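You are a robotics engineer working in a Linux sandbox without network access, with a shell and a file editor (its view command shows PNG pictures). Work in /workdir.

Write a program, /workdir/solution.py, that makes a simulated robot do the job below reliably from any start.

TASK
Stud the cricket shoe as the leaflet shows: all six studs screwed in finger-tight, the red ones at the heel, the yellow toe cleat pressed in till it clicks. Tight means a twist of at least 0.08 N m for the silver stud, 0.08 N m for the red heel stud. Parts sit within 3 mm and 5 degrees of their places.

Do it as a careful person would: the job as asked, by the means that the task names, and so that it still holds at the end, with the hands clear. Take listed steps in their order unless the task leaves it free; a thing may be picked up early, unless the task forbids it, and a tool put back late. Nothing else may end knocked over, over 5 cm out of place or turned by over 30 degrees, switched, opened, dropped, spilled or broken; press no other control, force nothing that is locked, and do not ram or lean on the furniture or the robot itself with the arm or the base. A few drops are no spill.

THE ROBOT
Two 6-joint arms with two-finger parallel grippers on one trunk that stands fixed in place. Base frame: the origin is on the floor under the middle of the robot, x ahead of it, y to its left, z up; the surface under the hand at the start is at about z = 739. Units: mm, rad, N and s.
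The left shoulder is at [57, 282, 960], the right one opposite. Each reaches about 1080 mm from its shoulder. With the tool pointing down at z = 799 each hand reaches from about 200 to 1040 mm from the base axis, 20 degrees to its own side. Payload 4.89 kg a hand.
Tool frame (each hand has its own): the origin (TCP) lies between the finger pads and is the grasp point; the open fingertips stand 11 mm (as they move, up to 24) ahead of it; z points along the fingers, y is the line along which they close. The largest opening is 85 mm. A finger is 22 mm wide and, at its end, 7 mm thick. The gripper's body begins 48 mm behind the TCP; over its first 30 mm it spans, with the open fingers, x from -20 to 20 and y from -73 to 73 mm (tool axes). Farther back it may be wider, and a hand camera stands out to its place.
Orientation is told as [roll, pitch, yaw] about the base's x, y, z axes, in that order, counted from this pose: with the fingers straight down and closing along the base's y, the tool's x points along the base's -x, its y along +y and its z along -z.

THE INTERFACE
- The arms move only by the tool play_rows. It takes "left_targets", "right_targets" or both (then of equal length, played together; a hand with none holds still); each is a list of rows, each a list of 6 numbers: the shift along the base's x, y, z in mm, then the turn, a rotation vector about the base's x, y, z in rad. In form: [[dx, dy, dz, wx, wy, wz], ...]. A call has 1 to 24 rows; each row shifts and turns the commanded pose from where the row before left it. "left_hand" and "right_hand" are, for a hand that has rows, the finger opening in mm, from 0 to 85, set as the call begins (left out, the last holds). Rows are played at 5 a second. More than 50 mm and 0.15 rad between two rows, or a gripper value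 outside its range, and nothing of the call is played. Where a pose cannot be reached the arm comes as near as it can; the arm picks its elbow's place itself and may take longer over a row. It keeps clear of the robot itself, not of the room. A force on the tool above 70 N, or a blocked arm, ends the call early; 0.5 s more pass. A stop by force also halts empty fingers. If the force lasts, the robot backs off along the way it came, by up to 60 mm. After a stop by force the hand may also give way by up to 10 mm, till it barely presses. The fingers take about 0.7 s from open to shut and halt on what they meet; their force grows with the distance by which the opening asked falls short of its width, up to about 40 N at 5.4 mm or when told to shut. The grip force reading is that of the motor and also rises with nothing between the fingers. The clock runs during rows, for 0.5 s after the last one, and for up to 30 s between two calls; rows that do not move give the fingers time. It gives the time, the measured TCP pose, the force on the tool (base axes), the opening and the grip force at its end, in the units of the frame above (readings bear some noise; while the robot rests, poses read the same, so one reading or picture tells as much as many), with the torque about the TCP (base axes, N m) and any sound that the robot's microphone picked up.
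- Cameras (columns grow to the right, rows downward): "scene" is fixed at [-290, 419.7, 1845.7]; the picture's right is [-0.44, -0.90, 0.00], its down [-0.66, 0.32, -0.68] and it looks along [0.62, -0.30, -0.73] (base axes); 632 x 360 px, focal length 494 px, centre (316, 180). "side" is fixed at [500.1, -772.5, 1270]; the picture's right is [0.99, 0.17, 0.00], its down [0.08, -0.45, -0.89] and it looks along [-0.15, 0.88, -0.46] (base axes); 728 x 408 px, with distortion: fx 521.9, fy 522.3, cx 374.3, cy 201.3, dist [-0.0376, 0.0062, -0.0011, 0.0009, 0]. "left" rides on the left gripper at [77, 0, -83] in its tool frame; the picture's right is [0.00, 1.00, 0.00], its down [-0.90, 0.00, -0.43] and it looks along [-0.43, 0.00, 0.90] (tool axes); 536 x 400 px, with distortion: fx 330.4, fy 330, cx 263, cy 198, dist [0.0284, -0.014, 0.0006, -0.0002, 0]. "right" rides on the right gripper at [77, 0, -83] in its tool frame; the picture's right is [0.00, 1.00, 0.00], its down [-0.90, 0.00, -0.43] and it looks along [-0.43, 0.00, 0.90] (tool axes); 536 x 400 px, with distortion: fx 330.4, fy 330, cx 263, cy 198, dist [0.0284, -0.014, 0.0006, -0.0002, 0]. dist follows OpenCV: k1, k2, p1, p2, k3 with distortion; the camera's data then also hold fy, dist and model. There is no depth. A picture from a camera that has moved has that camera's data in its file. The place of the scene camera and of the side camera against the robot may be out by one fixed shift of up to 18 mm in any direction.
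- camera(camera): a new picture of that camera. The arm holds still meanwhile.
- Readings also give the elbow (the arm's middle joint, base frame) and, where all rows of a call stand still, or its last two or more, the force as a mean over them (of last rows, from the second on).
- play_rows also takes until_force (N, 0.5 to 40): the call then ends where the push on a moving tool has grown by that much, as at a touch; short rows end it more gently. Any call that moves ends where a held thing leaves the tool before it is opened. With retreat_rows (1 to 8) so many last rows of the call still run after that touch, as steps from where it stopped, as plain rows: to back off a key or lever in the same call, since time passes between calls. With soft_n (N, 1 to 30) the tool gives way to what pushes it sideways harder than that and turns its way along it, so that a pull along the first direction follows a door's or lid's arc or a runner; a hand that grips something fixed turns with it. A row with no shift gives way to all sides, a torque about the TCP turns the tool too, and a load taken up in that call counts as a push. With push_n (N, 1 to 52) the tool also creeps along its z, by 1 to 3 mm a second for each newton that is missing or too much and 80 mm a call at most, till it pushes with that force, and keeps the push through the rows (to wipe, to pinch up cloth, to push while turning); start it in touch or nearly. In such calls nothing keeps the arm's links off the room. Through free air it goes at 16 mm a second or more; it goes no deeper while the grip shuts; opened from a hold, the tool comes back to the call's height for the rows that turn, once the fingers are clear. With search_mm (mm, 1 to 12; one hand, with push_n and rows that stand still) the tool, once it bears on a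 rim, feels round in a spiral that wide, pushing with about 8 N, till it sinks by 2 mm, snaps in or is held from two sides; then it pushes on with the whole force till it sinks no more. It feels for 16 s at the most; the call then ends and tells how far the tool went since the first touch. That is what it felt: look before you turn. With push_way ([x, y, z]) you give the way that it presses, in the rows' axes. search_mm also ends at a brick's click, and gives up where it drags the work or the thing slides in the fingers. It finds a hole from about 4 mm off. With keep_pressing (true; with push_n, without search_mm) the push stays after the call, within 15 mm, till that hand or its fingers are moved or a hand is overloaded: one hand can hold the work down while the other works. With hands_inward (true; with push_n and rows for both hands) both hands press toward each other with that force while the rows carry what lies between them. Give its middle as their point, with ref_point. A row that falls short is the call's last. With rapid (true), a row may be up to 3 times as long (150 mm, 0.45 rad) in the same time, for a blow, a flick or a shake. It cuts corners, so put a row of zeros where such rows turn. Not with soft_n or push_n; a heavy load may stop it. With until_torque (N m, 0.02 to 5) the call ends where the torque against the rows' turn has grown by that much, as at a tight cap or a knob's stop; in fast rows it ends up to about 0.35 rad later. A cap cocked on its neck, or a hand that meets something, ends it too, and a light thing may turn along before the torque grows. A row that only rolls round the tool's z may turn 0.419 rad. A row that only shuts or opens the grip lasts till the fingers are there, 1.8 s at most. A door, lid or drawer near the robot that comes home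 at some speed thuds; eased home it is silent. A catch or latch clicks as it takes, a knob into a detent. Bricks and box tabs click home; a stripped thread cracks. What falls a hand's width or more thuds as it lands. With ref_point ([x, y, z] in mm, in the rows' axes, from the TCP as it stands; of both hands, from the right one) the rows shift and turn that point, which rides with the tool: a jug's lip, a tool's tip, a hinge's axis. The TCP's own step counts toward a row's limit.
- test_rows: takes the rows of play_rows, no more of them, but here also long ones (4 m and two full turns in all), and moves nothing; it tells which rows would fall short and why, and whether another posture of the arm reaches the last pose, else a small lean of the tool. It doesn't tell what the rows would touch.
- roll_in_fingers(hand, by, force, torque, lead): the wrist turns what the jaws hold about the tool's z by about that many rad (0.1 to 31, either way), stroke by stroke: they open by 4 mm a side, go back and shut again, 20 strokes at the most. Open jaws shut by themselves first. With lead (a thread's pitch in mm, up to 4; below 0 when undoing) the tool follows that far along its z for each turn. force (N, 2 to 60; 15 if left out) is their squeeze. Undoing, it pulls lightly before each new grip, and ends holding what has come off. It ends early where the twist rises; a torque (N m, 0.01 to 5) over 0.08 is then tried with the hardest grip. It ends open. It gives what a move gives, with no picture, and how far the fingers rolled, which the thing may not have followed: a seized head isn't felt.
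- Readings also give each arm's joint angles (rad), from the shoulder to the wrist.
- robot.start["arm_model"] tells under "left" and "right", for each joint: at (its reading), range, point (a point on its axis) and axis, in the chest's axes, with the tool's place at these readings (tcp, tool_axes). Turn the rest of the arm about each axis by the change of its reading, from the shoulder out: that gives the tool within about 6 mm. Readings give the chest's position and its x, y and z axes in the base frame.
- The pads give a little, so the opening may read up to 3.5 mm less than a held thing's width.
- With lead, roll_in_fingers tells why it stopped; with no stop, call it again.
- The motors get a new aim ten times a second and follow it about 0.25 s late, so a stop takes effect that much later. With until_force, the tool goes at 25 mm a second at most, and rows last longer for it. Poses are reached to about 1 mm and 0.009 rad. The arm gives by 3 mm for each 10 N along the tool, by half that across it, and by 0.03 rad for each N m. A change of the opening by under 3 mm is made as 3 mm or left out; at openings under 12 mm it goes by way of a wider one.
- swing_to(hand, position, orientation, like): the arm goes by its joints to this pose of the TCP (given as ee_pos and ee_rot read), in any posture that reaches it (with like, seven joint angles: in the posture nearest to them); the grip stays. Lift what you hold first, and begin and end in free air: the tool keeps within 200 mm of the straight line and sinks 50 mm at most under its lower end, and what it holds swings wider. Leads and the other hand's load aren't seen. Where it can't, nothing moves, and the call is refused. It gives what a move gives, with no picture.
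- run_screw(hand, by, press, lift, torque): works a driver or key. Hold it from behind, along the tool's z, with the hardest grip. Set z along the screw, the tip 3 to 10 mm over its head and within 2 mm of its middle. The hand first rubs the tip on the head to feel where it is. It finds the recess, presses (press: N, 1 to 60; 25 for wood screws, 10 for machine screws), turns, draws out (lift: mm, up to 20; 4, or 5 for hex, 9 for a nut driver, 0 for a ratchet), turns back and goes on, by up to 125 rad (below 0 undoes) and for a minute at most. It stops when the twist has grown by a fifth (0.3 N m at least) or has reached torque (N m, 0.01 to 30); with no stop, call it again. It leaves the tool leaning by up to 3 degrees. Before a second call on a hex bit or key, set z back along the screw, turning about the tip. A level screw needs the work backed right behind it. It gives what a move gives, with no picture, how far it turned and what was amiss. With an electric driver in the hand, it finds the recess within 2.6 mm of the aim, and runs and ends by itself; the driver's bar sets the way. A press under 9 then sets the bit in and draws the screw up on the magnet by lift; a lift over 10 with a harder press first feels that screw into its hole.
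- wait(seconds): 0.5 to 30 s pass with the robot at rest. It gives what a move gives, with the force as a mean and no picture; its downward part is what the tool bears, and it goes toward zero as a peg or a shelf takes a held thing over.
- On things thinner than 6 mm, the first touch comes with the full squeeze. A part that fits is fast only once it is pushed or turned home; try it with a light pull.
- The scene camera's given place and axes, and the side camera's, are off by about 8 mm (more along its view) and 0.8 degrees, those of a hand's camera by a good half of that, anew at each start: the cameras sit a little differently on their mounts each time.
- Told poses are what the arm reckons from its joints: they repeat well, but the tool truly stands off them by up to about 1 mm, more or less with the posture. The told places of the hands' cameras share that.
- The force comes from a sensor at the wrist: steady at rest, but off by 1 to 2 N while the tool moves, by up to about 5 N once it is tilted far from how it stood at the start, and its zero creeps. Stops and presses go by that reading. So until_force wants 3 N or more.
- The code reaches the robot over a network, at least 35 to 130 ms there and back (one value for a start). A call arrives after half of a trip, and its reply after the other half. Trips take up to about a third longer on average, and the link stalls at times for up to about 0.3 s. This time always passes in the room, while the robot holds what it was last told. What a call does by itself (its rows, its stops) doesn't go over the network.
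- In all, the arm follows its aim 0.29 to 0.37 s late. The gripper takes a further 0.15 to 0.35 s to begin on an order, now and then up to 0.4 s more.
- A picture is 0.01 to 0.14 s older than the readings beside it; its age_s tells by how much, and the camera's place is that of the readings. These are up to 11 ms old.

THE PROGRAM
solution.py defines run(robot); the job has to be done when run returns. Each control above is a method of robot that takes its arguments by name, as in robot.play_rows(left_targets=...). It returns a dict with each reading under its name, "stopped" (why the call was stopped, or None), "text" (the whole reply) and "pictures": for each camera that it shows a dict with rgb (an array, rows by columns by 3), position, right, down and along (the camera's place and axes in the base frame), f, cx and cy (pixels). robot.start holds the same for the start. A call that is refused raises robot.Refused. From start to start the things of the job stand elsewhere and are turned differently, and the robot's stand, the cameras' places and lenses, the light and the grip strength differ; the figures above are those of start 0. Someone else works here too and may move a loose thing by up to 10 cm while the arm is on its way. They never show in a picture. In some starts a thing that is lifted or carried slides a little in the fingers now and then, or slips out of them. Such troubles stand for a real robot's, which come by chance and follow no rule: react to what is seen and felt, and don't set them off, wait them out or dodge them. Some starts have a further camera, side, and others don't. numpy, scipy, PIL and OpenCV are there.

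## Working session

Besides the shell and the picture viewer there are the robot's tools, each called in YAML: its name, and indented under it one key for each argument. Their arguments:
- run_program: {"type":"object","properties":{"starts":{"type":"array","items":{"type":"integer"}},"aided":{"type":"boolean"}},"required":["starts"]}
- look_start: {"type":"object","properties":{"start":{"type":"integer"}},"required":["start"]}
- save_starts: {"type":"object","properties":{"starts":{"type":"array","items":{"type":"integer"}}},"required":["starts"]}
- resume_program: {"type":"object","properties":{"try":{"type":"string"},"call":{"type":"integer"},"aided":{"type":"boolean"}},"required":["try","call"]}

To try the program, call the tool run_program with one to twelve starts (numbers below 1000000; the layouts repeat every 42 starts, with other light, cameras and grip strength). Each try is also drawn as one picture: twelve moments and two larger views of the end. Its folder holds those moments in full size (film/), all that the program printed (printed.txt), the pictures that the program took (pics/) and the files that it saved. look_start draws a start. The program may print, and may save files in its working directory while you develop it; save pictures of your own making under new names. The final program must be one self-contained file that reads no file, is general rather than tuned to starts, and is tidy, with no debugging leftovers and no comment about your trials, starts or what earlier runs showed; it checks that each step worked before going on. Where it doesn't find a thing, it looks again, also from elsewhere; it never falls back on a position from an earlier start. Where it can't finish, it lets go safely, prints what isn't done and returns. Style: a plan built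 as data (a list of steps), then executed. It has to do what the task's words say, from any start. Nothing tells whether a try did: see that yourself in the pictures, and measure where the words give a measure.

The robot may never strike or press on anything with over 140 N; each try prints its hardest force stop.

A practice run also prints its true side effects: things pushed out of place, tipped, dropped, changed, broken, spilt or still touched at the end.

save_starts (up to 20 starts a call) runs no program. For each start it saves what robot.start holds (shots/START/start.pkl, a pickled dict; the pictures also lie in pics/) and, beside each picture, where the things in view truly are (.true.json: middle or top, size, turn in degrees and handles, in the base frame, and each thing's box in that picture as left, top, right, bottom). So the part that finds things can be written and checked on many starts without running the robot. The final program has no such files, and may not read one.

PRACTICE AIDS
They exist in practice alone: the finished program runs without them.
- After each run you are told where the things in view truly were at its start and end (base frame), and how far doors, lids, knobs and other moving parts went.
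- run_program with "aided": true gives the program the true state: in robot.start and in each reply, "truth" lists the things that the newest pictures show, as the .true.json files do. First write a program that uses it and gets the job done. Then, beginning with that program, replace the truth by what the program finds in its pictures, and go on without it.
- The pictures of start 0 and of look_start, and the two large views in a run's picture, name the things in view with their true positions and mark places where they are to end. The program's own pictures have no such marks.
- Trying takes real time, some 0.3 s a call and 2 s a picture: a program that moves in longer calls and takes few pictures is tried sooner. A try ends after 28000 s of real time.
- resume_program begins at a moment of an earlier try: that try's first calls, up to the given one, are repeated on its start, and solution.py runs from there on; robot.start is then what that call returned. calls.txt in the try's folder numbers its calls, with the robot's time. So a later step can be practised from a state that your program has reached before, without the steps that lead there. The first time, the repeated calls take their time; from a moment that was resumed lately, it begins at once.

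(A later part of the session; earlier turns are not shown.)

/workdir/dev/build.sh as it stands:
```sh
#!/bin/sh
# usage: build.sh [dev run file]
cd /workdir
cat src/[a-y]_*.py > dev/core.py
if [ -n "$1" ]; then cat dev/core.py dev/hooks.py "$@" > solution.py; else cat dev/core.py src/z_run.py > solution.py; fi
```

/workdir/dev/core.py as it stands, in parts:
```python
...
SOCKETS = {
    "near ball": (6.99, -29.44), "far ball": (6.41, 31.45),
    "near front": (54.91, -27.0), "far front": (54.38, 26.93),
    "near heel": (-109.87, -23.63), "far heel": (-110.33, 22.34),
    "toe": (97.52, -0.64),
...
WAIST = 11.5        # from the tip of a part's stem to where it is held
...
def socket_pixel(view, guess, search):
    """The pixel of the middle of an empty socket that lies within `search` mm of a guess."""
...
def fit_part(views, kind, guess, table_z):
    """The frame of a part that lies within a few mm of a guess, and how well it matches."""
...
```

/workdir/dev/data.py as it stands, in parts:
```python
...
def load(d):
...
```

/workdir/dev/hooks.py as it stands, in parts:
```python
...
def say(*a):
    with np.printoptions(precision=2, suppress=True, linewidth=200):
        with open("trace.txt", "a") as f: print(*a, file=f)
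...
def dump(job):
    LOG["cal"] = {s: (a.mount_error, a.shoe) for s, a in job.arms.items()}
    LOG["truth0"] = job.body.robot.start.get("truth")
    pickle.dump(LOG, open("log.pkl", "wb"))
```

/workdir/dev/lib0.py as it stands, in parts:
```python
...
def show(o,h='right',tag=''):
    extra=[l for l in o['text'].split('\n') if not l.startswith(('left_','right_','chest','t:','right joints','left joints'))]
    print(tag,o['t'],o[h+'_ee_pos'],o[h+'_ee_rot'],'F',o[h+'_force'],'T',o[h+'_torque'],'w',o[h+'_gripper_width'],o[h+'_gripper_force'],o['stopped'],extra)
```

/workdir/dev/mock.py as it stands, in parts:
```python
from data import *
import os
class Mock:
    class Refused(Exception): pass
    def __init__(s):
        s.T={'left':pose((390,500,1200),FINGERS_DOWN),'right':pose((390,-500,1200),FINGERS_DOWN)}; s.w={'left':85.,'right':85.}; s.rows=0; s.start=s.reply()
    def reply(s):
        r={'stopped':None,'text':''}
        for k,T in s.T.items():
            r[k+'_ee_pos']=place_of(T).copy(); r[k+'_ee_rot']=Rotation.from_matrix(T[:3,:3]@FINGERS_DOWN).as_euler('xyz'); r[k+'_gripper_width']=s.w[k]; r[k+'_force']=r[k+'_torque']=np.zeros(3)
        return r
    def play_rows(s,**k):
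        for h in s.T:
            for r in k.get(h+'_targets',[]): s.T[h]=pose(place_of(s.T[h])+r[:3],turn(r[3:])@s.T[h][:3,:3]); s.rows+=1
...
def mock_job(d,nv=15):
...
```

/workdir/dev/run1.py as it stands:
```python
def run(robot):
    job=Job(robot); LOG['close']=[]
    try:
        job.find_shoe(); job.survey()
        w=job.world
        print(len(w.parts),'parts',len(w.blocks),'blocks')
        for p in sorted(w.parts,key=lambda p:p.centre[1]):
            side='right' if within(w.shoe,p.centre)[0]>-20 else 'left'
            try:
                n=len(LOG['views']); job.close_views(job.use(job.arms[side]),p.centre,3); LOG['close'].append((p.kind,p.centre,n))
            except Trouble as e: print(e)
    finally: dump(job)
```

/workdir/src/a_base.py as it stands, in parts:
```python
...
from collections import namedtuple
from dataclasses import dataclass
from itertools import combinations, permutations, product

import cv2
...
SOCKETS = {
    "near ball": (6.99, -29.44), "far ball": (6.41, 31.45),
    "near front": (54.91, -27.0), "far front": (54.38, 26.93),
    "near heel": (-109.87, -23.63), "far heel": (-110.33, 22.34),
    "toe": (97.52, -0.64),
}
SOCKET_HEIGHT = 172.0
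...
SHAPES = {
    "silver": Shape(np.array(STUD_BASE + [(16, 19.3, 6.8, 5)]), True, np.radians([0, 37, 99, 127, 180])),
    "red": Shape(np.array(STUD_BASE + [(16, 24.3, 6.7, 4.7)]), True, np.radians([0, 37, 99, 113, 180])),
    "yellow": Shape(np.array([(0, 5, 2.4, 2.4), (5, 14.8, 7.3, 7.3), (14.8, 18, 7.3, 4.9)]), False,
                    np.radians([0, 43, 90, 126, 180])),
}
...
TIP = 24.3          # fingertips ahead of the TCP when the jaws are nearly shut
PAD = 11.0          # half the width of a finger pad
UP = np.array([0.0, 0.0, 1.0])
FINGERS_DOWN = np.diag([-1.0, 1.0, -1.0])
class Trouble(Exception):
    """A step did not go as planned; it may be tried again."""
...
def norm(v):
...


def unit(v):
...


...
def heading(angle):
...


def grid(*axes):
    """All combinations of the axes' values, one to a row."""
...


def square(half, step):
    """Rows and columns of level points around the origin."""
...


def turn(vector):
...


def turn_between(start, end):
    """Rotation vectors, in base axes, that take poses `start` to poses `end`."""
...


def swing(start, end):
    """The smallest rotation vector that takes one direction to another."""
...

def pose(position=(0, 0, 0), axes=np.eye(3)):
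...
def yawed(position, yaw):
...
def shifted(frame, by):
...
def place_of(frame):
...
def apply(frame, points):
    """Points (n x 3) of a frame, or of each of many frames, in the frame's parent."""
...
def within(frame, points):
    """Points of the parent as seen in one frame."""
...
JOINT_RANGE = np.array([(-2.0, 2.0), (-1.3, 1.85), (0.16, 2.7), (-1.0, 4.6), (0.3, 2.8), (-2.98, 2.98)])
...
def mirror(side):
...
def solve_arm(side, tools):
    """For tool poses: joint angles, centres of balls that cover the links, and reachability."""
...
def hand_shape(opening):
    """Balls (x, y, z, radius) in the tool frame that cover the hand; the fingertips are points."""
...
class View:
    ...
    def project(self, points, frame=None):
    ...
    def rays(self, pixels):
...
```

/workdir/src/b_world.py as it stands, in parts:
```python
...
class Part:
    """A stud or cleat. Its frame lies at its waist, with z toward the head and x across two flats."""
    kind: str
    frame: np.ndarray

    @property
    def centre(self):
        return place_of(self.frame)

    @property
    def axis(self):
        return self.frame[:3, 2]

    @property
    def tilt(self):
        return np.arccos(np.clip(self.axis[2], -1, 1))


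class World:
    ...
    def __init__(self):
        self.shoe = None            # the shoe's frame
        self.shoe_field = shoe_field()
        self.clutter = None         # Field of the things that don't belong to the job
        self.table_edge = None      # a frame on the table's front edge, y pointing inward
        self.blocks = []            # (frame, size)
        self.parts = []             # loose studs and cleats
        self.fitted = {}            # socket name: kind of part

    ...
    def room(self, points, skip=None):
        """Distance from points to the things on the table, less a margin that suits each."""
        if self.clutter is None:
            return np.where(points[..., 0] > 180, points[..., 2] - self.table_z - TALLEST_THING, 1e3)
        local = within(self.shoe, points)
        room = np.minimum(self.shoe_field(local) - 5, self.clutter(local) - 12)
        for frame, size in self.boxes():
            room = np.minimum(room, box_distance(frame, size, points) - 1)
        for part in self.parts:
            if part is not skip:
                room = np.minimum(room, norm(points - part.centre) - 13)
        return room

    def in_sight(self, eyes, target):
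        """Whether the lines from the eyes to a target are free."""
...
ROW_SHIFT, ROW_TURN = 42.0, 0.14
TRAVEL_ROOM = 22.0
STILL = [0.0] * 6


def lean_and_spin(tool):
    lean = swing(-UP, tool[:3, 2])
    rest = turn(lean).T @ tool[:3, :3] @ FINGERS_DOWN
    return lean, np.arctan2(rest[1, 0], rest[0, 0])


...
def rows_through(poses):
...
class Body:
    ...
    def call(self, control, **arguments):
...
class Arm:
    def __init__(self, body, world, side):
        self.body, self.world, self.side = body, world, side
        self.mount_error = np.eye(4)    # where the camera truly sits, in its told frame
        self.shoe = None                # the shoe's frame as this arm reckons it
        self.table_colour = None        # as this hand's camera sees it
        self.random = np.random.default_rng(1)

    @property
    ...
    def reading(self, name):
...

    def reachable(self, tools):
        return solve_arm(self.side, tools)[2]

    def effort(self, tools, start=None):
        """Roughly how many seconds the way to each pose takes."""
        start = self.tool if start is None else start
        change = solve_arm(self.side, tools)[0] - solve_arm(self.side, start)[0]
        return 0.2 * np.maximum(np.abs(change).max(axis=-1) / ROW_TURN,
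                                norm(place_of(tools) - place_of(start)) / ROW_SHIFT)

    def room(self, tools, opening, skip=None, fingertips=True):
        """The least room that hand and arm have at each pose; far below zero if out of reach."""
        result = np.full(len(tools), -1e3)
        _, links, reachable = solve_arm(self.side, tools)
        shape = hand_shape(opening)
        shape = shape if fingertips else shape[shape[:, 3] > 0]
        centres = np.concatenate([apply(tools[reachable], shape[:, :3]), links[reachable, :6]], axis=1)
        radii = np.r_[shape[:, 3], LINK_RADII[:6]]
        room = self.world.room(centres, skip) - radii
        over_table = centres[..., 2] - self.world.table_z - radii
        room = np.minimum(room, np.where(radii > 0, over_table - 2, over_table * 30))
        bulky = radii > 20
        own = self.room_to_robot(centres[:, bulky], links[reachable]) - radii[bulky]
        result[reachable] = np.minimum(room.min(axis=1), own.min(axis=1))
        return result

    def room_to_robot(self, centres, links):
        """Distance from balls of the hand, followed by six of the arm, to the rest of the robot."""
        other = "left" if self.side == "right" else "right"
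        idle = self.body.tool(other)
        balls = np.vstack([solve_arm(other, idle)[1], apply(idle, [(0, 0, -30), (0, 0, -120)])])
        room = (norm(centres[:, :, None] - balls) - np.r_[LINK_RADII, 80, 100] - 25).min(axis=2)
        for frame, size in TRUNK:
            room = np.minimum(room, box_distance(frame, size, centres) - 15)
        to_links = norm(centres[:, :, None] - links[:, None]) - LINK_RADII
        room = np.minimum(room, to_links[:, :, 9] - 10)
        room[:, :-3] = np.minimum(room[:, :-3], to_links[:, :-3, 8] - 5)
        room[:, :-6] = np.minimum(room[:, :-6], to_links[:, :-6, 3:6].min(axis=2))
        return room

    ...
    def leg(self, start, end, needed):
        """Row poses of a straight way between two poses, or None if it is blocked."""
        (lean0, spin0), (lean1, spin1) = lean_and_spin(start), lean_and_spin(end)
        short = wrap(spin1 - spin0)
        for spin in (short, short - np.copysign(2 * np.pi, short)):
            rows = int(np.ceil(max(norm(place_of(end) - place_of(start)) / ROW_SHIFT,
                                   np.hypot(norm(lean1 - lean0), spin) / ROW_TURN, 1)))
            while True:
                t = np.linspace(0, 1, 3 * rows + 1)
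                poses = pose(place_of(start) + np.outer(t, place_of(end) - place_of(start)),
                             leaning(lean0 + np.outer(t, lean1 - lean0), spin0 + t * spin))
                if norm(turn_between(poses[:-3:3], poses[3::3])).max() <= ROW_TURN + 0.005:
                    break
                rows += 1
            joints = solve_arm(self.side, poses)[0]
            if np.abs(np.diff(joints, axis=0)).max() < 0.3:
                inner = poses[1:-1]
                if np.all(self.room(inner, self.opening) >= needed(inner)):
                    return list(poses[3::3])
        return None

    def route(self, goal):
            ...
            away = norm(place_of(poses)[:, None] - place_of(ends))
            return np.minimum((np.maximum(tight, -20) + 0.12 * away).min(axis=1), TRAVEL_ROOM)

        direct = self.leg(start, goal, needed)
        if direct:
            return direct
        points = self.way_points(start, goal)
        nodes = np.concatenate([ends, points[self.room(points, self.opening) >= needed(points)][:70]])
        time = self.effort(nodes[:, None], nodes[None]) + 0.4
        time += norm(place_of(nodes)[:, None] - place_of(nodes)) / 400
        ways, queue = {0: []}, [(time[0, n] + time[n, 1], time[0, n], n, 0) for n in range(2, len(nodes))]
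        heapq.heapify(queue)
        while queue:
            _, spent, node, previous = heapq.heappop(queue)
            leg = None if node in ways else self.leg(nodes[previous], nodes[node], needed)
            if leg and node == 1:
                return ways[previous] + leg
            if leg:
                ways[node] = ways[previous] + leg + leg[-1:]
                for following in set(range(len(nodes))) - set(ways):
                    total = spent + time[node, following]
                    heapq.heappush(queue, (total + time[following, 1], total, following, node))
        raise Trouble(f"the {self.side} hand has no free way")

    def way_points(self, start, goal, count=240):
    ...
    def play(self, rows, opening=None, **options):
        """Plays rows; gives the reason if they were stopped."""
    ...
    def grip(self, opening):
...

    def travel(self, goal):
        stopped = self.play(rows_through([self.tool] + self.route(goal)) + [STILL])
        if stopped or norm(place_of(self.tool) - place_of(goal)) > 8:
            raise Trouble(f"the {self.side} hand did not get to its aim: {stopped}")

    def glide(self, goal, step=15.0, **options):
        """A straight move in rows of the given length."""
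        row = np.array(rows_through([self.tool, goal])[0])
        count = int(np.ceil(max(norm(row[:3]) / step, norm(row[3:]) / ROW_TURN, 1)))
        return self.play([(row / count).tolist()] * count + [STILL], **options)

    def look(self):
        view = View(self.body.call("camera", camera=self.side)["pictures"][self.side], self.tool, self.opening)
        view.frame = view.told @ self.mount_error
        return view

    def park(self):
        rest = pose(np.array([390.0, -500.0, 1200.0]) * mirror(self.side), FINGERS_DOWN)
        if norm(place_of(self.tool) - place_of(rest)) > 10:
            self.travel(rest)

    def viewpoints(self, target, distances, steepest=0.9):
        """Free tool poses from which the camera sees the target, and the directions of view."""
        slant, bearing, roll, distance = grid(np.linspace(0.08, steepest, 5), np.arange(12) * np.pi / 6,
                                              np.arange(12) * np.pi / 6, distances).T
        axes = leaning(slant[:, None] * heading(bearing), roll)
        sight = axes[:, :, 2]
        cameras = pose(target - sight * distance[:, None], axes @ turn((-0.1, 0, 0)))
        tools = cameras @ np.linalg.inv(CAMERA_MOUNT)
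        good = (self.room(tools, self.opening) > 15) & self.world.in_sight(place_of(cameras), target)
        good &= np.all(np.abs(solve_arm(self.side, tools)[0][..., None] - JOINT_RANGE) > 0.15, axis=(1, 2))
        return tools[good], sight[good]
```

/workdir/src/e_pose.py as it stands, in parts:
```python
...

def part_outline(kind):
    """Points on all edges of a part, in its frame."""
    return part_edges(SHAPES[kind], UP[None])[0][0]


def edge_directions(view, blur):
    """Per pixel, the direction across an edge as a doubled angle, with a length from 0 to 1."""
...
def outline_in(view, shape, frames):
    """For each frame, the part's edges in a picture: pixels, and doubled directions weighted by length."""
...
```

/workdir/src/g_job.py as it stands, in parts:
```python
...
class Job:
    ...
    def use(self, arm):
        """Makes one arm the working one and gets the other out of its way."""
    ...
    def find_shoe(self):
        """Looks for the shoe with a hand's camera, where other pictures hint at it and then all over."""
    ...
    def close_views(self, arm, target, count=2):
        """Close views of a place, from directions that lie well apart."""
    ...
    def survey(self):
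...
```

```bash
cd /workdir && python3 - <<'EOF'
import re
def sub(path, old, new, count=1):
    s=open(path).read(); assert s.count(old)>=1,(path,old[:60]); open(path,'w').write(s.replace(old,new,count))
open('dev/ed.py','w').write('''def sub(path, old, new):
    path='/workdir/src/'+path if '/' not in path else path
    s=open(path).read(); assert s.count(old)==1,(path,s.count(old),old[:70]); open(path,'w').write(s.replace(old,new))
def between(path, a, b, new):
    path='/workdir/src/'+path if '/' not in path else path
    s=open(path).read(); assert s.count(a)==1,(path,s.count(a),a); i=s.index(a); j=s.index(b,i) if b else len(s); open(path,'w').write(s[:i]+new+s[j:])
''')
import sys; sys.path.insert(0,'dev')
from ed import *
sub('a_base.py',"from dataclasses import dataclass\n","from dataclasses import dataclass\nfrom functools import lru_cache\n")
sub('e_pose.py',"def part_outline(kind):","@lru_cache\ndef part_outline(kind):")
sub('b_world.py','''    kind: str
    frame: np.ndarray
''','''    kind: str
    frame: np.ndarray
    failures: int = 0
''')
sub('b_world.py',"# socket name: kind of part","# socket name: part")
sub('b_world.py',"for part in self.parts:\n","for part in (*self.parts, *self.fitted.values()):\n")
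sub('b_world.py','''        self.random = np.random.default_rng(1)
''','''        self.load = None                # the part between the fingers, in the tool's frame
        self.random = np.random.default_rng(1)
''')
between('b_world.py','    def reachable(self, tools):','    def effort','''    def at_ease(self, tools):
        """Whether poses are reached with some travel left in every joint."""
        joints, _, reachable = solve_arm(self.side, tools)
        return reachable & np.all(np.abs(joints[..., None] - JOINT_RANGE) > 0.15, axis=(-2, -1))

''')
between('b_world.py','    def room(self, tools, opening','        centres = np.concatenate','''    def room(self, tools, opening, skip=None, fingertips=True):
        """The least room that hand and arm have at each pose, once the other arm is parked."""
        shape = hand_shape(opening)
        return self.room_for(shape if fingertips else shape[shape[:, 3] > 0], tools, rest_pose(OTHER[self.side]), skip)

    def room_now(self, tools):
        """The same as things stand, with what the hand holds."""
        shape = hand_shape(self.opening)
        shape = np.vstack([shape, (*self.load.centre, 13)]) if self.load else shape
        return self.room_for(shape, tools, self.body.tool(OTHER[self.side]))

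    def room_for(self, shape, tools, idle, skip=None):
        result = np.full(len(tools), -1e3)
        _, links, reachable = solve_arm(self.side, tools)
''')
sub('b_world.py',"links[reachable]) - radii[bulky]","links[reachable], idle) - radii[bulky]")
between('b_world.py','    def room_to_robot','        room = (norm(centres','''    def room_to_robot(self, centres, links, idle):
        """Distance from balls of the hand, followed by six of the arm, to the rest of the robot."""
        balls = np.vstack([solve_arm(OTHER[self.side], idle)[1], apply(idle, [(0, 0, -30), (0, 0, -120)])])
''')
sub('b_world.py','''TRAVEL_ROOM = 22.0
STILL = [0.0] * 6
''','''STILL = [0.0] * 6
OTHER = {"left": "right", "right": "left"}


def rest_pose(side):
    return pose(np.array([390.0, -500.0, 1200.0]) * mirror(side), FINGERS_DOWN)
''')
between('b_world.py','                inner = poses[1:-1]','        time = self.effort(nodes','''                room = self.room_now(poses[1:-1])
                if np.all(room >= needed(poses[1:-1])):
                    return list(poses[(np.arange(len(poses)) % 3 == 0) | np.r_[False, room < 16, False]][1:])
        return None

    def route(self, goal, margin):
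        """Row poses of a free way to the goal, the quickest through scattered way points; or None."""
        start = self.tool
        ends = np.array([start, goal])
        tight = np.maximum(self.room_now(ends), -20) - 1.5

        def needed(poses):
            away = norm(place_of(poses)[:, None] - place_of(ends))
            return np.minimum((tight + away * margin / 180).min(axis=1), margin)

        direct = self.leg(start, goal, needed)
        if direct:
            return direct
        points = self.way_points(start, goal)
        nodes = np.concatenate([ends, points[self.room_now(points) >= needed(points)][:70]])
''')
sub('b_world.py','''        raise Trouble(f"the {self.side} hand has no free way")
''','''        return None
''')
sub('b_world.py','"""Row poses of a straight way between two poses, or None if it is blocked."""','"""Row poses of a straight way between two poses, slow where it is tight; None if it is blocked."""')
between('b_world.py','    def travel(self, goal):','    def look(self):','''    def travel(self, goal):
        way = self.route(goal, 22.0) or self.route(goal, 10.0) or self.route(goal, 2.0)
        if not way:
            raise Trouble(f"the {self.side} hand has no free way")
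        stopped = self.play(rows_through([self.tool] + way) + [STILL])
        if stopped or norm(place_of(self.tool) - place_of(goal)) > 8:
            raise Trouble(f"the {self.side} hand did not get to its aim: {stopped}")

    def glide(self, goal, step=12.0, **options):
        """A straight move in rows of the given length."""
        row = np.array(rows_through([self.tool, goal])[0])
        count = int(np.ceil(max(norm(row[:3]) / step, norm(row[3:]) / ROW_TURN, 1)))
        return self.play([(row / count).tolist()] * count + [STILL], **options)

    def settle(self, goal):
        """Takes out what is left between the tool and a goal that it has all but reached."""
        for _ in range(4):
            miss = apply(goal, [UP * TIP]) - apply(self.tool, [UP * TIP])
            if norm(miss) < 0.25 and norm(turn_between(self.tool, goal)) < 0.01:
                return
            self.glide(goal, 2.0)

''')
between('b_world.py','    def park(self):','    def viewpoints','''    def park(self):
        if norm(place_of(self.tool) - place_of(rest_pose(self.side))) > 10:
            self.travel(rest_pose(self.side))

''')
between('b_world.py','        good = (self.room(tools, self.opening) > 15)',None,'''        room = self.room(tools, self.opening)
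        good = self.at_ease(tools) & self.world.in_sight(place_of(cameras), target)
        good &= room > (30 if np.sum(good & (room > 30)) > 60 else 15)
        return tools[good], sight[good]
''')
open('src/e_pose.py','a').write('''

def at_rest(part):
    """The part's frame with its tilt set to the resting tilt that lies within the error of sight."""
    tilts = SHAPES[part.kind].resting_tilts
    change = tilts[np.abs(tilts - part.tilt).argmin()] - part.tilt
    if abs(change) > 0.08:
        return part.frame
    return pose(part.centre, turn(unit(np.cross(UP, part.axis)) * change) @ part.frame[:3, :3])


def track(view, part, reach):
    """How far a view shows a part from its frame, across the line of sight; and how well it matches."""
    eye = place_of(view.frame)
    distance = norm(part.centre - eye)
    pixels, weights = (rows[0] for rows in outline_in(view, SHAPES[part.kind], part.frame[None]))
    shifts = np.float32(square(reach, reach / 50)[..., :2].reshape(-1, 2) * view.lens[0, 0] / distance)
    edges = cv2.remap(edge_directions(view, 0.5), pixels + shifts[:, None], None, cv2.INTER_LINEAR)
    match = edges.reshape(len(shifts), -1) @ weights.ravel() / norm(weights).sum()
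    return eye + view.rays(view.project(part.centre) + shifts[match.argmax()])[0] * distance - part.centre, match.max()
''')
open('src/f_plan.py','w').write('''

# ---------------------------------------------------------------- choosing how to move a part

LEANS = np.radians(np.linspace(-63, 63, 37))    # of the hand, about the line along which it closes
YAWS = np.arange(72) * np.pi / 36
LIFT, BACK_OFF = 8.0, 35.0                      # a hand leaves a place upward, then backward
SEATED = 6.0                                    # height of a fitted part's waist over its socket
STROKE_OPENING = 25.0

# tool: the pose that takes the part. carried, rested: the poses of tool and part when the part
# has been put down on the origin.
Grasp = namedtuple("Grasp", "cost tool width lean carried rested")
# At a socket, the hand can turn clockwise from the yaw `start` by `span`.
Stroke = namedtuple("Stroke", "cost start span")
Pick = namedtuple("Pick", "cost arm grasp opening")


def backed(tools, far=BACK_OFF):
    return shifted(tools, UP * LIFT - far * tools[..., :3, 2])


def waist_height(kind, axes):
    """How high the waist of a part with these axes lies over what it rests on."""
    return -(part_outline(kind) @ axes[2]).min()


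def grasps(part, closing, new_axis, leans=LEANS, on_flats=False):
    """Ways to take a part with the fingers closing along a line, and put it down with a new axis."""
    axes = part.frame[:3, :3]
    righting = turn(swing(part.axis, new_axis))
    righting = turn(UP * np.arctan2(*(righting @ closing)[:2])) @ righting
    heights = np.array([waist_height(part.kind, axes), waist_height(part.kind, righting @ axes)])
    rested = pose(UP * heights[1], righting @ axes)
    heights[1] = SEATED + 1 if on_flats else heights[1]
    extent = part_outline(part.kind) @ (closing @ axes)
    middle = part.centre + closing * (extent.max() + extent.min()) / 2
    aside, depth = grid(np.arange(-6, 6.1, 0.25), np.arange(-0.5, 4.6, 0.25)).T
    for lean in leans:
        put_axes = turn((0, lean, 0)) @ FINGERS_DOWN
        pick_axes = righting.T @ put_axes
        x, y, z = -np.array([pick_axes[2], put_axes[2]]).T[..., None]
        gap = (heights[:, None] - PAD * abs(x) + aside * x - 20 * abs(y) - depth * z).min(axis=0)
        deepest = np.clip(4.5 * np.cos(lean) - 4.7 * abs(np.sin(lean)) - 1.5, 0, 2) if on_flats else 4.5
        quality = np.minimum(depth, 3) - 0.15 * abs(aside) + 0.3 * np.minimum(gap, 3)
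        quality[(gap < 0.9) | (depth > deepest)] = -np.inf
        best = quality.argmax()
        if np.isfinite(quality[best]) and z.min() > 0.44:
            tool = pose(middle - pick_axes @ (aside[best], 0, TIP - depth[best]), pick_axes)
            cost = 8 * np.sum((1 - z) ** 2) - quality[best] + 12 * abs(closing @ part.axis)
            yield Grasp(cost, tool, np.ptp(extent), lean, rested @ np.linalg.inv(part.frame) @ tool, rested)


def lines_across(part):
    """Directions in which the fingers can close across a part's body."""
    around = heading(YAWS[::12 if SHAPES[part.kind].threaded else 4]) @ part.frame[:3, :3].T
    level = unit(np.cross(UP, part.axis))
    return [line for line in around if abs(line[2]) < 0.2] + ([level, -level] if np.sin(part.tilt) > 0.2 else [])


def standing_grasps(part):
    return [grasp for line in lines_across(part) for grasp in grasps(part, line, UP)]


def laying_grasps(part):
    """Grasps that put a part down on its side, or just as it lay."""
    lying = SHAPES[part.kind].resting_tilts[2]
    if part.tilt < lying + 0.1:
        return [grasp for line in heading(YAWS[::3] + np.arctan2(part.axis[1], part.axis[0]))
                for grasp in grasps(part, line, part.axis, LEANS[::3])]
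    return [grasp for line in lines_across(part) for sign in (1, -1)
            for grasp in grasps(part, line, turn(sign * lying * line) @ UP, LEANS[::2])]


class Planner:
    """Finds the next move that brings a part closer to being fitted in one socket."""

    def __init__(self, world, arms, socket, kind):
        self.world, self.arms = world, arms
        self.random = np.random.default_rng(2)
        seat = apply(world.shoe, [(*SOCKETS[socket], SOCKET_HEIGHT + SEATED)])[0]
        strokes = {(arm, lean): self.stroke(arm, seat, lean, SHAPES[kind].threaded)
                   for arm in arms for lean in LEANS[abs(LEANS) < 0.85]}
        least = min(stroke.cost for stroke in strokes.values())
        self.strokes = {key: stroke for key, stroke in strokes.items() if stroke.cost < least + 9}

    @staticmethod
    def stroke(arm, seat, lean, threaded):
        """The longest turn, in whole flats of a stud, that a leaning hand can make around a socket."""
        tools = yawed(seat, YAWS) @ pose(axes=turn((0, lean, 0)) @ FINGERS_DOWN) @ pose(UP * (1 - TIP))
        good = arm.at_ease(tools) & arm.at_ease(shifted(tools, UP * 35))
        good[good] = arm.room(tools[good], STROKE_OPENING, fingertips=False) > 4
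        runs = np.cumprod([np.roll(good, k) for k in range(len(good))], axis=0).sum(axis=0)
        free = (runs.max() - 1) * YAWS[1]
        span = (runs.max() - 1) // 12 * np.pi / 3 if threaded else 0.0
        if free < (1.04 if threaded else 0.5):
            return Stroke(np.inf, 0, 0)
        return Stroke(30 * abs(lean) + (8 / span if threaded else 2 / free), YAWS[runs.argmax()] - (free - span) / 2, span)

    @staticmethod
    def cramp(arm, tools, opening, skip):
        """A cost for lack of room on the way in to each pose; infinite where there is none."""
        room = np.where(arm.at_ease(tools) & arm.at_ease(backed(tools)), 20.0, -1)
        for poses in (tools, backed(tools, 0), backed(tools, BACK_OFF / 2), backed(tools)):
            good = room > 0
            room[good] = np.minimum(room[good], arm.room(poses[good], opening, skip))
        return np.where(room > 0, 30 / (np.abs(room) + 3), np.inf)

    def picks(self, part, options):
        """The grasps that each hand has room for, the best first. Failures shake up the order."""
        result = []
        for arm, gap in product(self.arms, (5.0, 2.5)):
            for width in {round(grasp.width) for grasp in options}:
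                group = [grasp for grasp in options if round(grasp.width) == width]
                cramps = self.cramp(arm, np.array([grasp.tool for grasp in group]), width + 2 * gap, part)
                cramps += self.random.uniform(0, 3 * part.failures, len(group)) - gap
                result += [Pick(grasp.cost + cramp, arm, grasp, width + 2 * gap)
                           for grasp, cramp in zip(group, cramps) if np.isfinite(cramp)]
        return sorted(result, key=lambda pick: pick.cost)

    def fitting_pick(self, part, frame):
        """The best pick, if any, from which the part, lying at a frame, goes straight into the socket."""
        there, leans = Part(part.kind, frame), {lean for _, lean in self.strokes}
        if there.tilt > 0.8:
            return None
        options = [grasp for line in lines_across(there) for grasp in grasps(there, line, UP, leans, on_flats=True)]
        picks = [pick for pick in self.picks(part, options) if (pick.arm, pick.grasp.lean) in self.strokes]
        return min(picks, key=lambda pick: pick.cost + self.strokes[pick.arm, pick.grasp.lean].cost, default=None)

    def open_ground(self, part):
        """Free spots on the table that lie apart, those with most room and near the part first."""
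        world = self.world
        spots = apply(world.shoe, grid(range(-300, 301, 15), range(-240, -79, 15), [0]))
        room = np.minimum(world.room(spots + UP * 10, part), within(world.table_edge, spots)[:, 1] - 10)
        cost = np.where(room > 24, norm(spots - part.centre) / 12 - np.minimum(room, 65), np.inf)
        while np.isfinite(cost.min()):
            spot = spots[cost.argmin()]
            cost[norm(spots - spot) < 35] = np.inf
            yield spot

    def placings(self, part, pick, spot):
        """Frames on a spot onto which the picked part can be put down, the best first."""
        frames = yawed(spot, YAWS[::3])
        tools = frames @ pick.grasp.carried
        cost = self.cramp(pick.arm, tools, pick.grasp.width + 12, part) + 0.5 * pick.arm.effort(tools, pick.grasp.tool)
        return frames[np.argsort(cost)[:np.isfinite(cost).sum()]]

    def restaging(self, part):
        """A pick and a frame on the table: to stand the part up, or else to lay it where that can be done."""
        def can_fit(frame):
            return self.fitting_pick(part, frame)

        def can_stand(frame):
            return any(pick.cost < 3 for pick in self.picks(part, standing_grasps(Part(part.kind, frame))))

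        for options, good, tries in ((standing_grasps, can_fit, 2), (laying_grasps, can_stand, 24)):
            picks = self.picks(part, options(part))
            picks = [pick for k, pick in enumerate(picks) if sum(other.arm is pick.arm for other in picks[:k]) in (0, 3)]
            for spot, pick in product(self.open_ground(part), picks):
                for frame in self.placings(part, pick, spot)[:tries]:
                    if good(frame @ pick.grasp.rested):
                        return pick, frame
        raise Trouble(f"no hand can get at the {part.kind} part")
''')
EOF
sh dev/build.sh dev/run1.py; cat dev/t_pose.py | head -30; ls /tmp/*.pkl
```

```text
from data import *
from multiprocessing import Pool
cv2.setNumThreads(1)
S=pickle.load(open('/tmp/close.pkl','rb'))
def one(k):
    d,kind,c,V,t,shoe=S[k]; o=[]; [interpret(v,v.table,shoe) for v in V]
    for vs in (V,V[:2],V[::2]):
        f,sc=fit_part(vs,kind,c,shoe[2,3]); r=fit_part.results
        o.append((f,sc,max([s for s,g in r if g[:3,2]@f[:3,2]<.9]+[0])/max(s for s,g in r)))
    return o
t0=time.time()
with Pool(2) as p: R=p.map(one,range(len(S)))
E={}
for (d,kind,c,V,t,shoe),r in zip(S,R):
    f0=r[0][0]
    for j,(f,sc,riv) in enumerate(r):
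        p=Part(kind,f); e=p.centre-f0[:3,3]; ang=np.degrees(norm(swing(f0[:3,2],p.axis))); dt=np.degrees(p.tilt)-t['tilt']
        gap=apply(f,part_outline(kind))[:,2].min()-shoe[2,3]
        if j: E.setdefault((kind,t['tilt']),[]).append(np.r_[norm(e[:2]),abs(e[2]),ang,abs(dt),sc,riv,gap])
        if ang>7 or norm(e)>1.2 or abs(dt)>7 or riv>.9: print(d,kind,t['tilt'],j,e,round(ang),round(dt),round(sc,2),round(riv,2))
for k,e in sorted(E.items()): e=np.array(e); print(k,len(e),e.mean(0),e.max(0),'min',round(e[:,4].min(),2))
pickle.dump([r[0][:2] for r in R],open('/tmp/fits.pkl','wb'))
/tmp/ba.pkl
/tmp/close.pkl
/tmp/fits.pkl
```

```bash
cd /workdir && cat > dev/t_plan.py <<'EOF'
from mock import *
from multiprocessing import Pool
cv2.setNumThreads(1)
S=pickle.load(open('/tmp/close.pkl','rb')); F=pickle.load(open('/tmp/fits.pkl','rb'))
def one(d):
    job,m,L,V=mock_job(d if '/' in d else glob.glob('/workdir/runs/010_*'+d)[0]); w=job.world; out=[d]
    w.parts=[Part(s[1],at_rest(Part(s[1],f[0]))) for s,f in zip(S,F) if s[0]==d]
    order=sorted(w.parts,key=lambda p:['silver','red','yellow'].index(p.kind))
    names={'silver':['far ball','far front','near ball','near front']*2,'red':['far heel','near heel'],'yellow':['toe']}
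    for p in order:
        t=time.time(); s=names[p.kind].pop(0); P=Planner(w,list(job.arms.values()),s,p.kind); t1=time.time()-t
        (a,l),b=min(P.strokes.items(),key=lambda kv:kv[1].cost)
        line='  %-10s %s%3.0f/%3.0f | %s %3.0f (%4d,%4d) '%(s,a.side[0],np.degrees(l),np.degrees(b.span),p.kind[0],np.degrees(p.tilt),*within(w.shoe,p.centre)[:2])
        k=P.fitting_pick(p,p.frame); what='fit'
        if not k:
            try: k,f=P.restaging(p); what='to %.0f (%d,%d)'%(np.degrees(Part(p.kind,k.grasp.rested).tilt),*within(w.shoe,place_of(f))[:2])
            except Trouble: what='NONE'
        if k: h=within(k.grasp.tool,p.centre); line+='%s pick %.0f put %.0f e%.1f d%.1f o%.0f c%.1f '%(k.arm.side[0],np.degrees(np.arccos(-k.grasp.tool[2,2].clip(-1,1))),np.degrees(k.grasp.lean),h[0],TIP-h[2],k.opening,k.cost)
        out.append(line+what+' t%.1f+%.1f'%(t1,time.time()-t-t1))
    return '\n'.join(out)
ds=sorted({s[0] for s in S}); ds=[d for d in ds if not sys.argv[1:] or any(d.endswith('t'+a) for a in sys.argv[1:])]
with Pool(2) as p: print('\n'.join(p.map(one,ds)))
EOF
cd dev && python3 -c "
from data import *
S=pickle.load(open('/tmp/close.pkl','rb')); print({s[0] for s in S})"; OMP_NUM_THREADS=1 python3 t_plan.py
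```

```text
{'13', '9', '0', '8', '27', '7', '25', '10', '3', '31'}
0
  far ball   r  0/300 | s   0 ( 220,-289) r pick 0 put 0 e0.0 d2.0 o27 c-6.6 fit t0.1+0.1
  far front  r  0/300 | s   0 ( 176,-413) r pick 4 put -4 e0.0 d2.0 o27 c-6.6 fit t0.1+0.1
  near ball  l  0/300 | s   0 (  32,-339) l pick 0 put 0 e0.0 d2.0 o27 c-6.6 fit t0.2+0.1
  near front l  0/300 | s   0 (-109,-465) l pick 0 put 0 e-0.0 d2.0 o27 c-6.6 fit t0.2+0.1
  far heel   l  0/300 | r  99 ( 164,-289) l pick 0 put 0 e0.0 d3.0 o28 c-7.6 to 99 (224,-194) t0.2+0.3
  near heel  l  0/300 | r  99 ( -77,-341) l pick 0 put 0 e0.0 d3.0 o28 c-7.5 to 99 (-224,-179) t0.2+0.3
  toe        r  0/  0 | y  90 ( -37,-317) l pick 0 put 0 e0.0 d3.0 o25 c-7.5 to 90 (-224,-179) t0.2+0.3
10
  far ball   r  0/300 | s   0 ( 221,-130) l pick 4 put -4 e0.0 d2.0 o27 c-6.6 fit t0.2+0.0
  far front  r  0/300 | s  99 (  48, -85) r pick 32 put -32 e6.0 d3.0 o29 c4.3 to 99 (-224,-134) t0.1+0.5
  near ball  l  0/300 | s   0 (  54,-202) l pick 0 put 0 e0.0 d2.0 o27 c-6.6 fit t0.2+0.1
  near front l  0/300 | s   0 (-156, -69) r pick 14 put -14 e0.0 d1.5 o27 c-3.4 fit t0.2+0.0
  far heel   l  0/300 | r  99 ( 114, -79) l pick 21 put -21 e-0.0 d3.0 o28 c-6.1 to 99 (-224,-134) t0.1+0.5
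  near heel  l  0/300 | r   0 ( -90,-143) l pick 0 put 0 e-0.0 d2.0 o27 c-2.8 fit t0.2+0.1
  toe        r  0/  0 | y  90 ( -92,-206) l pick 31 put 60 e0.5 d1.0 o25 c-1.9 to 0 (-224,-179) t0.2+0.3
13
  far ball   l  0/300 | s   0 (  98,-231) l pick 0 put 0 e-0.0 d2.0 o27 c-6.6 fit t0.2+0.1
  far front  l  0/300 | s   0 (  55,-185) l pick 0 put 0 e-0.0 d2.0 o27 c-6.6 fit t0.2+0.1
  near ball  l  0/300 | s   0 (  -3, -74) l pick 32 put -32 e-0.0 d3.0 o27 c-5.7 to 0 (60,-104) t0.2+0.2
  near front l  0/300 | s   0 (-239,-164) l pick 0 put 0 e0.0 d2.0 o27 c-6.6 fit t0.2+0.1
  far heel   l  0/300 | r  37 ( 147,  35) NONE t0.2+0.2
  near heel  l  0/300 | r  99 (-122,-209) l pick 0 put 0 e0.0 d3.0 o28 c-7.6 to 99 (-210,-89) t0.2+0.6
  toe        l  0/  0 | y  90 (   5,-161) l pick 0 put 0 e0.0 d3.0 o28 c6.1 to 90 (120,-135) t0.2+0.3
25
  far ball   l-28/ 60 | s   0 ( 195,-181) r pick 0 put 0 e-0.0 d3.0 o27 c-6.9 to 0 (135,-209) t0.1+0.4
  far front  l-38/ 60 | s   0 (  64,-194) l pick 39 put -38 e4.5 d0.0 o27 c-1.0 fit t0.1+0.0
  near ball  l-18/ 60 | s   0 ( 119, -79) r pick 28 put -28 e-0.0 d0.3 o27 c-3.9 fit t0.1+0.0
  near front l-32/ 60 | s   0 (-154, -49) r pick 32 put -32 e3.2 d0.0 o27 c-1.9 fit t0.1+0.0
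  far heel   l  0/300 | r  99 ( 172, -98) r pick 21 put -21 e0.0 d3.0 o28 c-1.3 to 99 (224,-104) t0.1+0.2
  near heel  l  0/300 | r  99 ( -83,-199) r pick 0 put 0 e-0.0 d3.0 o35 c5.0 to 99 (-269,-179) t0.1+0.3
  toe        r-35/  0 | y  90 ( -55, -62) r pick 42 put -42 e6.0 d3.0 o29 c9.6 to 90 (-44,-104) t0.1+0.5
27
  far ball   l  0/ 60 | s  99 (  67,-228) l pick 0 put 0 e0.0 d3.0 o28 c-7.6 to 99 (-90,-104) t0.2+0.3
  far front  l -7/120 | s  99 ( -20,-121) l pick 40 put 60 e0.5 d0.7 o28 c-0.8 to 0 (-15,-104) t0.2+0.1
  near ball  l  0/300 | s   0 (-182, -95) l pick 0 put 0 e-0.0 d2.0 o27 c-5.9 fit t0.2+0.1
  far heel   l  0/ 60 | r  99 ( 117, -96) l pick 10 put -10 e-0.0 d3.0 o28 c-7.3 to 99 (120,-90) t0.2+0.5
  near heel  l  0/300 | r  93 ( -84,-172) r pick 0 put 0 e-0.0 d3.0 o29 c0.1 to 93 (-105,-120) t0.2+0.2
  toe        r  0/  0 | y  90 ( -31,-168) r pick 41 put 49 e2.2 d0.8 o25 c-1.8 to 0 (-90,-104) t0.2+0.1
3
  far ball   l  0/300 | s 127 (  82,   0) NONE t0.2+0.0
  far front  l  0/300 | s   0 (  34, -23) NONE t0.2+0.2
  near ball  l  0/300 | s   0 (-148,-122) l pick 0 put 0 e-0.0 d2.0 o27 c-4.9 fit t0.2+0.0
  far heel   l  0/300 | r  99 ( -90,  14) NONE t0.2+0.2
  toe        l  0/  0 | y  90 ( -86,-112) NONE t0.2+0.2
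31
  far ball   r -4/120 | s   0 ( 253,-133) r pick 7 put -7 e0.0 d2.0 o27 c-4.5 fit t0.1+0.0
  far front  r  0/300 | s   0 ( 106,-218) r pick 0 put 0 e0.0 d2.0 o27 c-6.6 fit t0.1+0.1
  near ball  l  0/300 | s   0 (  14,-182) l pick 0 put 0 e-0.0 d2.0 o27 c-0.4 fit t0.1+0.0
  near front r  0/300 | s   0 (-162, -94) r pick 4 put -4 e-0.0 d2.0 o27 c-5.1 fit t0.1+0.0
  far heel   l  0/300 | r  99 ( 200,-110) l pick 10 put 10 e0.0 d3.0 o29 c0.2 to 99 (209,-90) t0.1+0.4
  near heel  l  0/300 | r  99 (-125, -78) l pick 53 put 53 e-6.0 d3.0 o28 c0.6 to 99 (-59,-195) t0.1+0.9
  toe        r  0/  0 | y 126 (-116,-162) l pick 2 put 35 e-6.0 d3.0 o24 c-3.2 to 89 (-59,-164) t0.1+0.2
7
  far ball   r  0/300 | s   0 ( 155,-206) r pick 0 put 0 e-0.0 d2.0 o27 c-6.6 fit t0.1+0.1
  far front  r  0/300 | s   0 (  66, -69) l pick 35 put -35 e0.2 d3.0 o27 c-6.9 to 0 (-269,-180) t0.1+0.2
  near ball  l  0/300 | s   0 (   3, -81) l pick 28 put -28 e-0.0 d3.0 o27 c-7.2 to 0 (-269,-180) t0.2+0.2
  near front r  0/300 | s   0 (-207, -78) r pick 0 put 0 e0.0 d2.0 o27 c-6.6 fit t0.2+0.1
  far heel   l  0/300 | r  99 ( 142,-100) r pick 32 put -32 e6.0 d3.0 o34 c8.0 to 99 (224,-104) t0.1+0.4
  near heel  l  0/300 | r 113 ( -85, -61) l pick 50 put 63 e0.5 d0.5 o22 c8.6 to 0 (-269,-180) t0.2+0.1
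  toe        r  0/  0 | y  90 ( -51, -68) l pick 53 put 53 e-6.0 d3.0 o27 c7.2 to 90 (-269,-180) t0.1+0.3
8
  far ball   r  0/300 | s  99 ( 184,-217) r pick 0 put 0 e0.0 d3.0 o28 c-7.6 to 99 (239,-194) t0.1+0.6
  far front  r  0/300 | s  99 (  63,-120) r pick 21 put 21 e-0.0 d3.0 o28 c-3.0 to 99 (29,-105) t0.1+0.3
  near ball  r  0/300 | s   0 ( -16,-173) r pick 0 put 0 e0.0 d2.0 o27 c-6.3 fit t0.1+0.1
  near front r  0/300 | s   0 (-202, -86) r pick 0 put 0 e0.0 d2.0 o27 c-5.5 fit t0.1+0.1
  far heel   l  0/300 | r  99 (  99, -80) r pick 46 put 53 e1.8 d0.7 o28 c-0.3 to 0 (119,-89) t0.1+0.1
  near heel  l  0/300 | r  99 (-158, -69) l pick 21 put -21 e0.0 d3.0 o34 c4.3 to 99 (-269,-179) t0.1+0.3
  toe        r  0/  0 | y  90 ( -62, -87) r pick 27 put 63 e-0.0 d1.3 o25 c-2.3 to 0 (-14,-104) t0.1+0.2
9
  far ball   l  0/300 | s   0 ( 164,-209) l pick 0 put 0 e-0.0 d2.0 o27 c-6.0 fit t0.2+0.0
  far front  l  0/300 | s   0 (  52,-231) l pick 0 put 0 e-0.0 d2.0 o27 c-6.6 fit t0.2+0.1
  near ball  l  0/300 | s   0 (   3,-196) l pick 0 put 0 e0.0 d2.0 o27 c-6.2 fit t0.2+0.1
  near front l  0/300 | s  99 (-268,-159) r pick 10 put -10 e-0.0 d3.0 o28 c-5.2 to 99 (-284,-194) t0.2+0.4
  far heel   l  0/300 | r  99 ( 106, -95) l pick 10 put -10 e-0.0 d3.0 o29 c-2.0 to 99 (-44,-104) t0.2+0.2
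  near heel  l  0/300 | r  99 ( -91,-152) l pick 60 put -38 e-3.7 d1.8 o28 c4.2 to 0 (-44,-104) t0.2+0.1
  toe        l  0/  0 | y  90 ( -39,-221) l pick 11 put -10 e0.0 d3.0 o25 c-6.6 to 90 (-44,-104) t0.2+0.5
```

```bash
cd /workdir && sed -i "s#010_\*'+d#010_start'+d#" dev/t_plan.py && python3 - <<'EOF'
import sys; sys.path.insert(0,'dev')
from ed import *
sub('b_world.py','    def look(self):','''    def come_down(self, goal, beyond=0.0):
        """Goes to just over a goal and feels its way down; tells whether it touched something."""
        if self.glide(shifted(goal, UP * LIFT), until_force=6):
            raise Trouble(f"the {self.side} hand met something on its way in")
        if self.glide(shifted(goal, UP * 3), 2.5, until_force=4):
            return True
        self.settle(shifted(goal, UP * 3))
        return bool(self.play([[0, 0, -(3 + beyond) / 8, 0, 0, 0]] * 8 + [STILL], until_force=3.5))

    def withdraw(self):
        start = self.tool
        steps = [start, shifted(start, UP * 2)] + [backed(start, far) for far in np.linspace(0, BACK_OFF, 4)[[0, 0, 1, 2, 3]]]
        return self.play(rows_through(steps))

    def feel(self, point):
        """The force on the resting tool and its torque about a point, as a mean of some readings."""
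        samples = []
        for _ in range(3):
            self.body.call("wait", seconds=0.5)
            force = self.reading("mean force")
            samples.append([force, self.reading("torque") + np.cross(place_of(self.tool) - point, force) / 1000])
        return np.mean(samples, axis=0)

    def look(self):''')
sub('b_world.py','''OTHER = {''','''LIFT, BACK_OFF = 8.0, 35.0      # a hand leaves a place upward, then backward
OTHER = {''')
sub('b_world.py','''def lean_and_spin(tool):''','''def backed(tools, far=BACK_OFF):
    return shifted(tools, UP * LIFT - far * tools[..., :3, 2])


def lean_and_spin(tool):''')
sub('f_plan.py','''def backed(tools, far=BACK_OFF):
    return shifted(tools, UP * LIFT - far * tools[..., :3, 2])


''','')
sub('f_plan.py','''LIFT, BACK_OFF = 8.0, 35.0                      # a hand leaves a place upward, then backward
''','')
open('src/g_job.py','a').write('''
    # Handling a part.

    def study(self, part, arm):
        """Finds out from close by how a part lies."""
        self.use(arm).grip(60)
        views = self.close_views(arm, part.centre, 3)
        frame, match = fit_part(views, part.kind, part.centre, arm.shoe[2, 3])
        if match < 0.27:
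            raise Trouble(f"the {part.kind} part is not where it was")
        part.frame = at_rest(Part(part.kind, frame))

    def take(self, pick, part):
        arm, grasp = self.use(pick.arm), pick.grasp
        arm.grip(pick.opening)
        arm.travel(backed(grasp.tool))
        shift, match = track(arm.look(), part, 4.0)
        if match < 0.2 or norm(shift) > 3:
            raise Trouble(f"the {part.kind} part has moved")
        goal = shifted(grasp.tool, shift)
        if arm.come_down(goal):
            if norm(place_of(arm.tool) - place_of(goal)) > 3:
                raise Trouble("the fingers met something beside the part")
            arm.glide(shifted(arm.tool, UP * 0.6))
        hold = np.linalg.inv(grasp.carried) @ grasp.rested
        hold[:3:2, 3] = within(arm.tool, part.centre + shift)[::2]
        if arm.grip(0) < 12:
            raise Trouble(f"the fingers missed the {part.kind} part")
        self.world.parts.remove(part)
        arm.load = Part(part.kind, hold, part.failures)
        arm.withdraw()

    def check_load(self, arm):
        """Looks how the part sits between the fingers, and gives that view."""
        view, load = arm.look(), arm.load
        shift, match = track(view, Part(load.kind, arm.tool @ load.frame), 5.0)
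        load.frame = shifted(load.frame, shift @ arm.tool[:3, :3])
        return view

    def put_down(self, arm, frame):
        """Puts the held part on the table so that it lies at a frame."""
        arm.travel(backed(frame @ np.linalg.inv(arm.load.frame)))
        self.check_load(arm)
        arm.come_down(frame @ np.linalg.inv(arm.load.frame), beyond=4)
        part, arm.load = arm.load, None
        part.frame = arm.tool @ part.frame
        self.world.parts.append(part)
        arm.grip(arm.opening + 12)
        arm.withdraw()
        return part

    def offer(self, arm, socket, stroke):
        """Sets the held part's stem in a socket. Gives the socket's place."""
        mouth = apply(arm.shoe, [(*SOCKETS[socket], SOCKET_HEIGHT)])[0]
        lean = np.arctan2(-arm.load.axis[0], -arm.load.axis[2])
        axes = turn(UP * stroke.start) @ turn((0, -lean, 0)) @ FINGERS_DOWN

        def over(place):
            return pose(place + UP * WAIST - axes @ arm.load.centre, axes)

        arm.travel(shifted(over(mouth), UP * 22 - 14 * axes[:, 0] * (1, 1, 0)))
        view = self.check_load(arm)
        pixel = socket_pixel(view, mouth, 3)
        if pixel is not None:
            eye = place_of(view.frame)
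            seen = eye + view.rays(pixel)[0] * norm(mouth - eye)
            say("socket shift", seen - mouth)
            mouth = seen
        touched = arm.come_down(over(mouth), beyond=3)
        say("touched", touched, place_of(arm.tool) - place_of(over(mouth)), "axis", arm.tool[:3,:3] @ arm.load.axis)
        return mouth
''')
EOF
cat >> dev/hooks.py <<'EOF'
def _wrap(name, show):
    f = globals()[name]
    def g(*a, **k):
        r = f(*a, **k); say("   >", name, *show(r, *a)); return r
    globals()[name] = g
_wrap("track", lambda r, v, p, reach: (p.kind, "shift(tool)", r[0] @ v.tool[:3, :3], "match %.2f" % r[1], "at", within(v.tool, p.centre)))
_wrap("fit_part", lambda r, v, kind, guess, z: (kind, place_of(r[0]), "tilt %.0f" % np.degrees(Part(kind, r[0]).tilt), "match %.2f" % r[1], "off guess", place_of(r[0]) - guess))
def truth_near(job, place):
    T = [t for t in getattr(job.body, "truth", []) if t["size"][0] < 20]
    if T:
        t = min(T, key=lambda t: norm(np.array(t["centre"]) - place)); say("   TRUE", t["name"][:6], t["centre"], "yaw", t["yaw"], "tilt", t["tilt"], t["foot_top_z"])
EOF
cat > dev/run2.py <<'EOF'
def run(robot):
    job=Job(robot)
    try:
        job.find_shoe(); job.survey(); w=job.world; arms=list(job.arms.values())
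        for kind,socket in (('red','far heel'),('yellow','toe')):
          try:
            P=Planner(w,arms,socket,kind)
            part=[p for p in w.parts if p.kind==kind][0]
            for _ in range(5):
                job.study(part,job.arms['right' if within(w.shoe,part.centre)[0]>-20 else 'left']); truth_near(job,part.centre)
                print(kind,'tilt %.0f'%np.degrees(part.tilt),end='; ')
                pick=P.fitting_pick(part,part.frame)
                if pick: break
                pick,frame=P.restaging(part)
                say('PLAN',pick.arm.side,'put lean %.0f'%np.degrees(pick.grasp.lean),'to tilt %.0f'%np.degrees(Part(kind,pick.grasp.rested).tilt),within(pick.grasp.tool,part.centre))
                job.take(pick,part); truth_near(job,place_of(pick.arm.tool))
                part=job.put_down(pick.arm,frame@pick.grasp.rested); say('put',part.centre-place_of(frame@pick.grasp.rested)); truth_near(job,part.centre)
          except Trouble as e: print(e); say('TROUBLE',e); break
        else:
            job.take(pick,part); job.offer(pick.arm,socket,P.strokes[pick.arm,pick.grasp.lean]); truth_near(job,place_of(pick.arm.tool))
    finally: dump(job)
EOF
sh dev/build.sh dev/run2.py; cd dev; python3 - <<'EOF'
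from data import *
p=Part('red',pose((0,0,11.5)))
for g in grasps(p,np.array([1.,0,0]),UP,[0.3]):
    hold=np.linalg.inv(g.carried)@g.rested; a=hold[:3,2]; print(a,np.arctan2(-a[0],-a[2]))
EOF
```

```text
[ 0.3   0.   -0.96] -0.30000000000000004
```

```bash
cd /workdir && python3 - <<'EOF'
import sys; sys.path.insert(0,'dev')
from ed import *
sub('g_job.py','''        self.use(arm).grip(60)
        views = self.close_views(arm, part.centre, 3)''','''        views = self.close_views(self.use(arm), part.centre, 3)''')
sub('g_job.py','np.arctan2(-arm.load.axis[0], -arm.load.axis[2])','np.arctan2(arm.load.axis[0], -arm.load.axis[2])')
sub('g_job.py','turn((0, -lean, 0))','turn((0, lean, 0))')
EOF
sh dev/build.sh dev/run2.py
```

```text
(no output)
```

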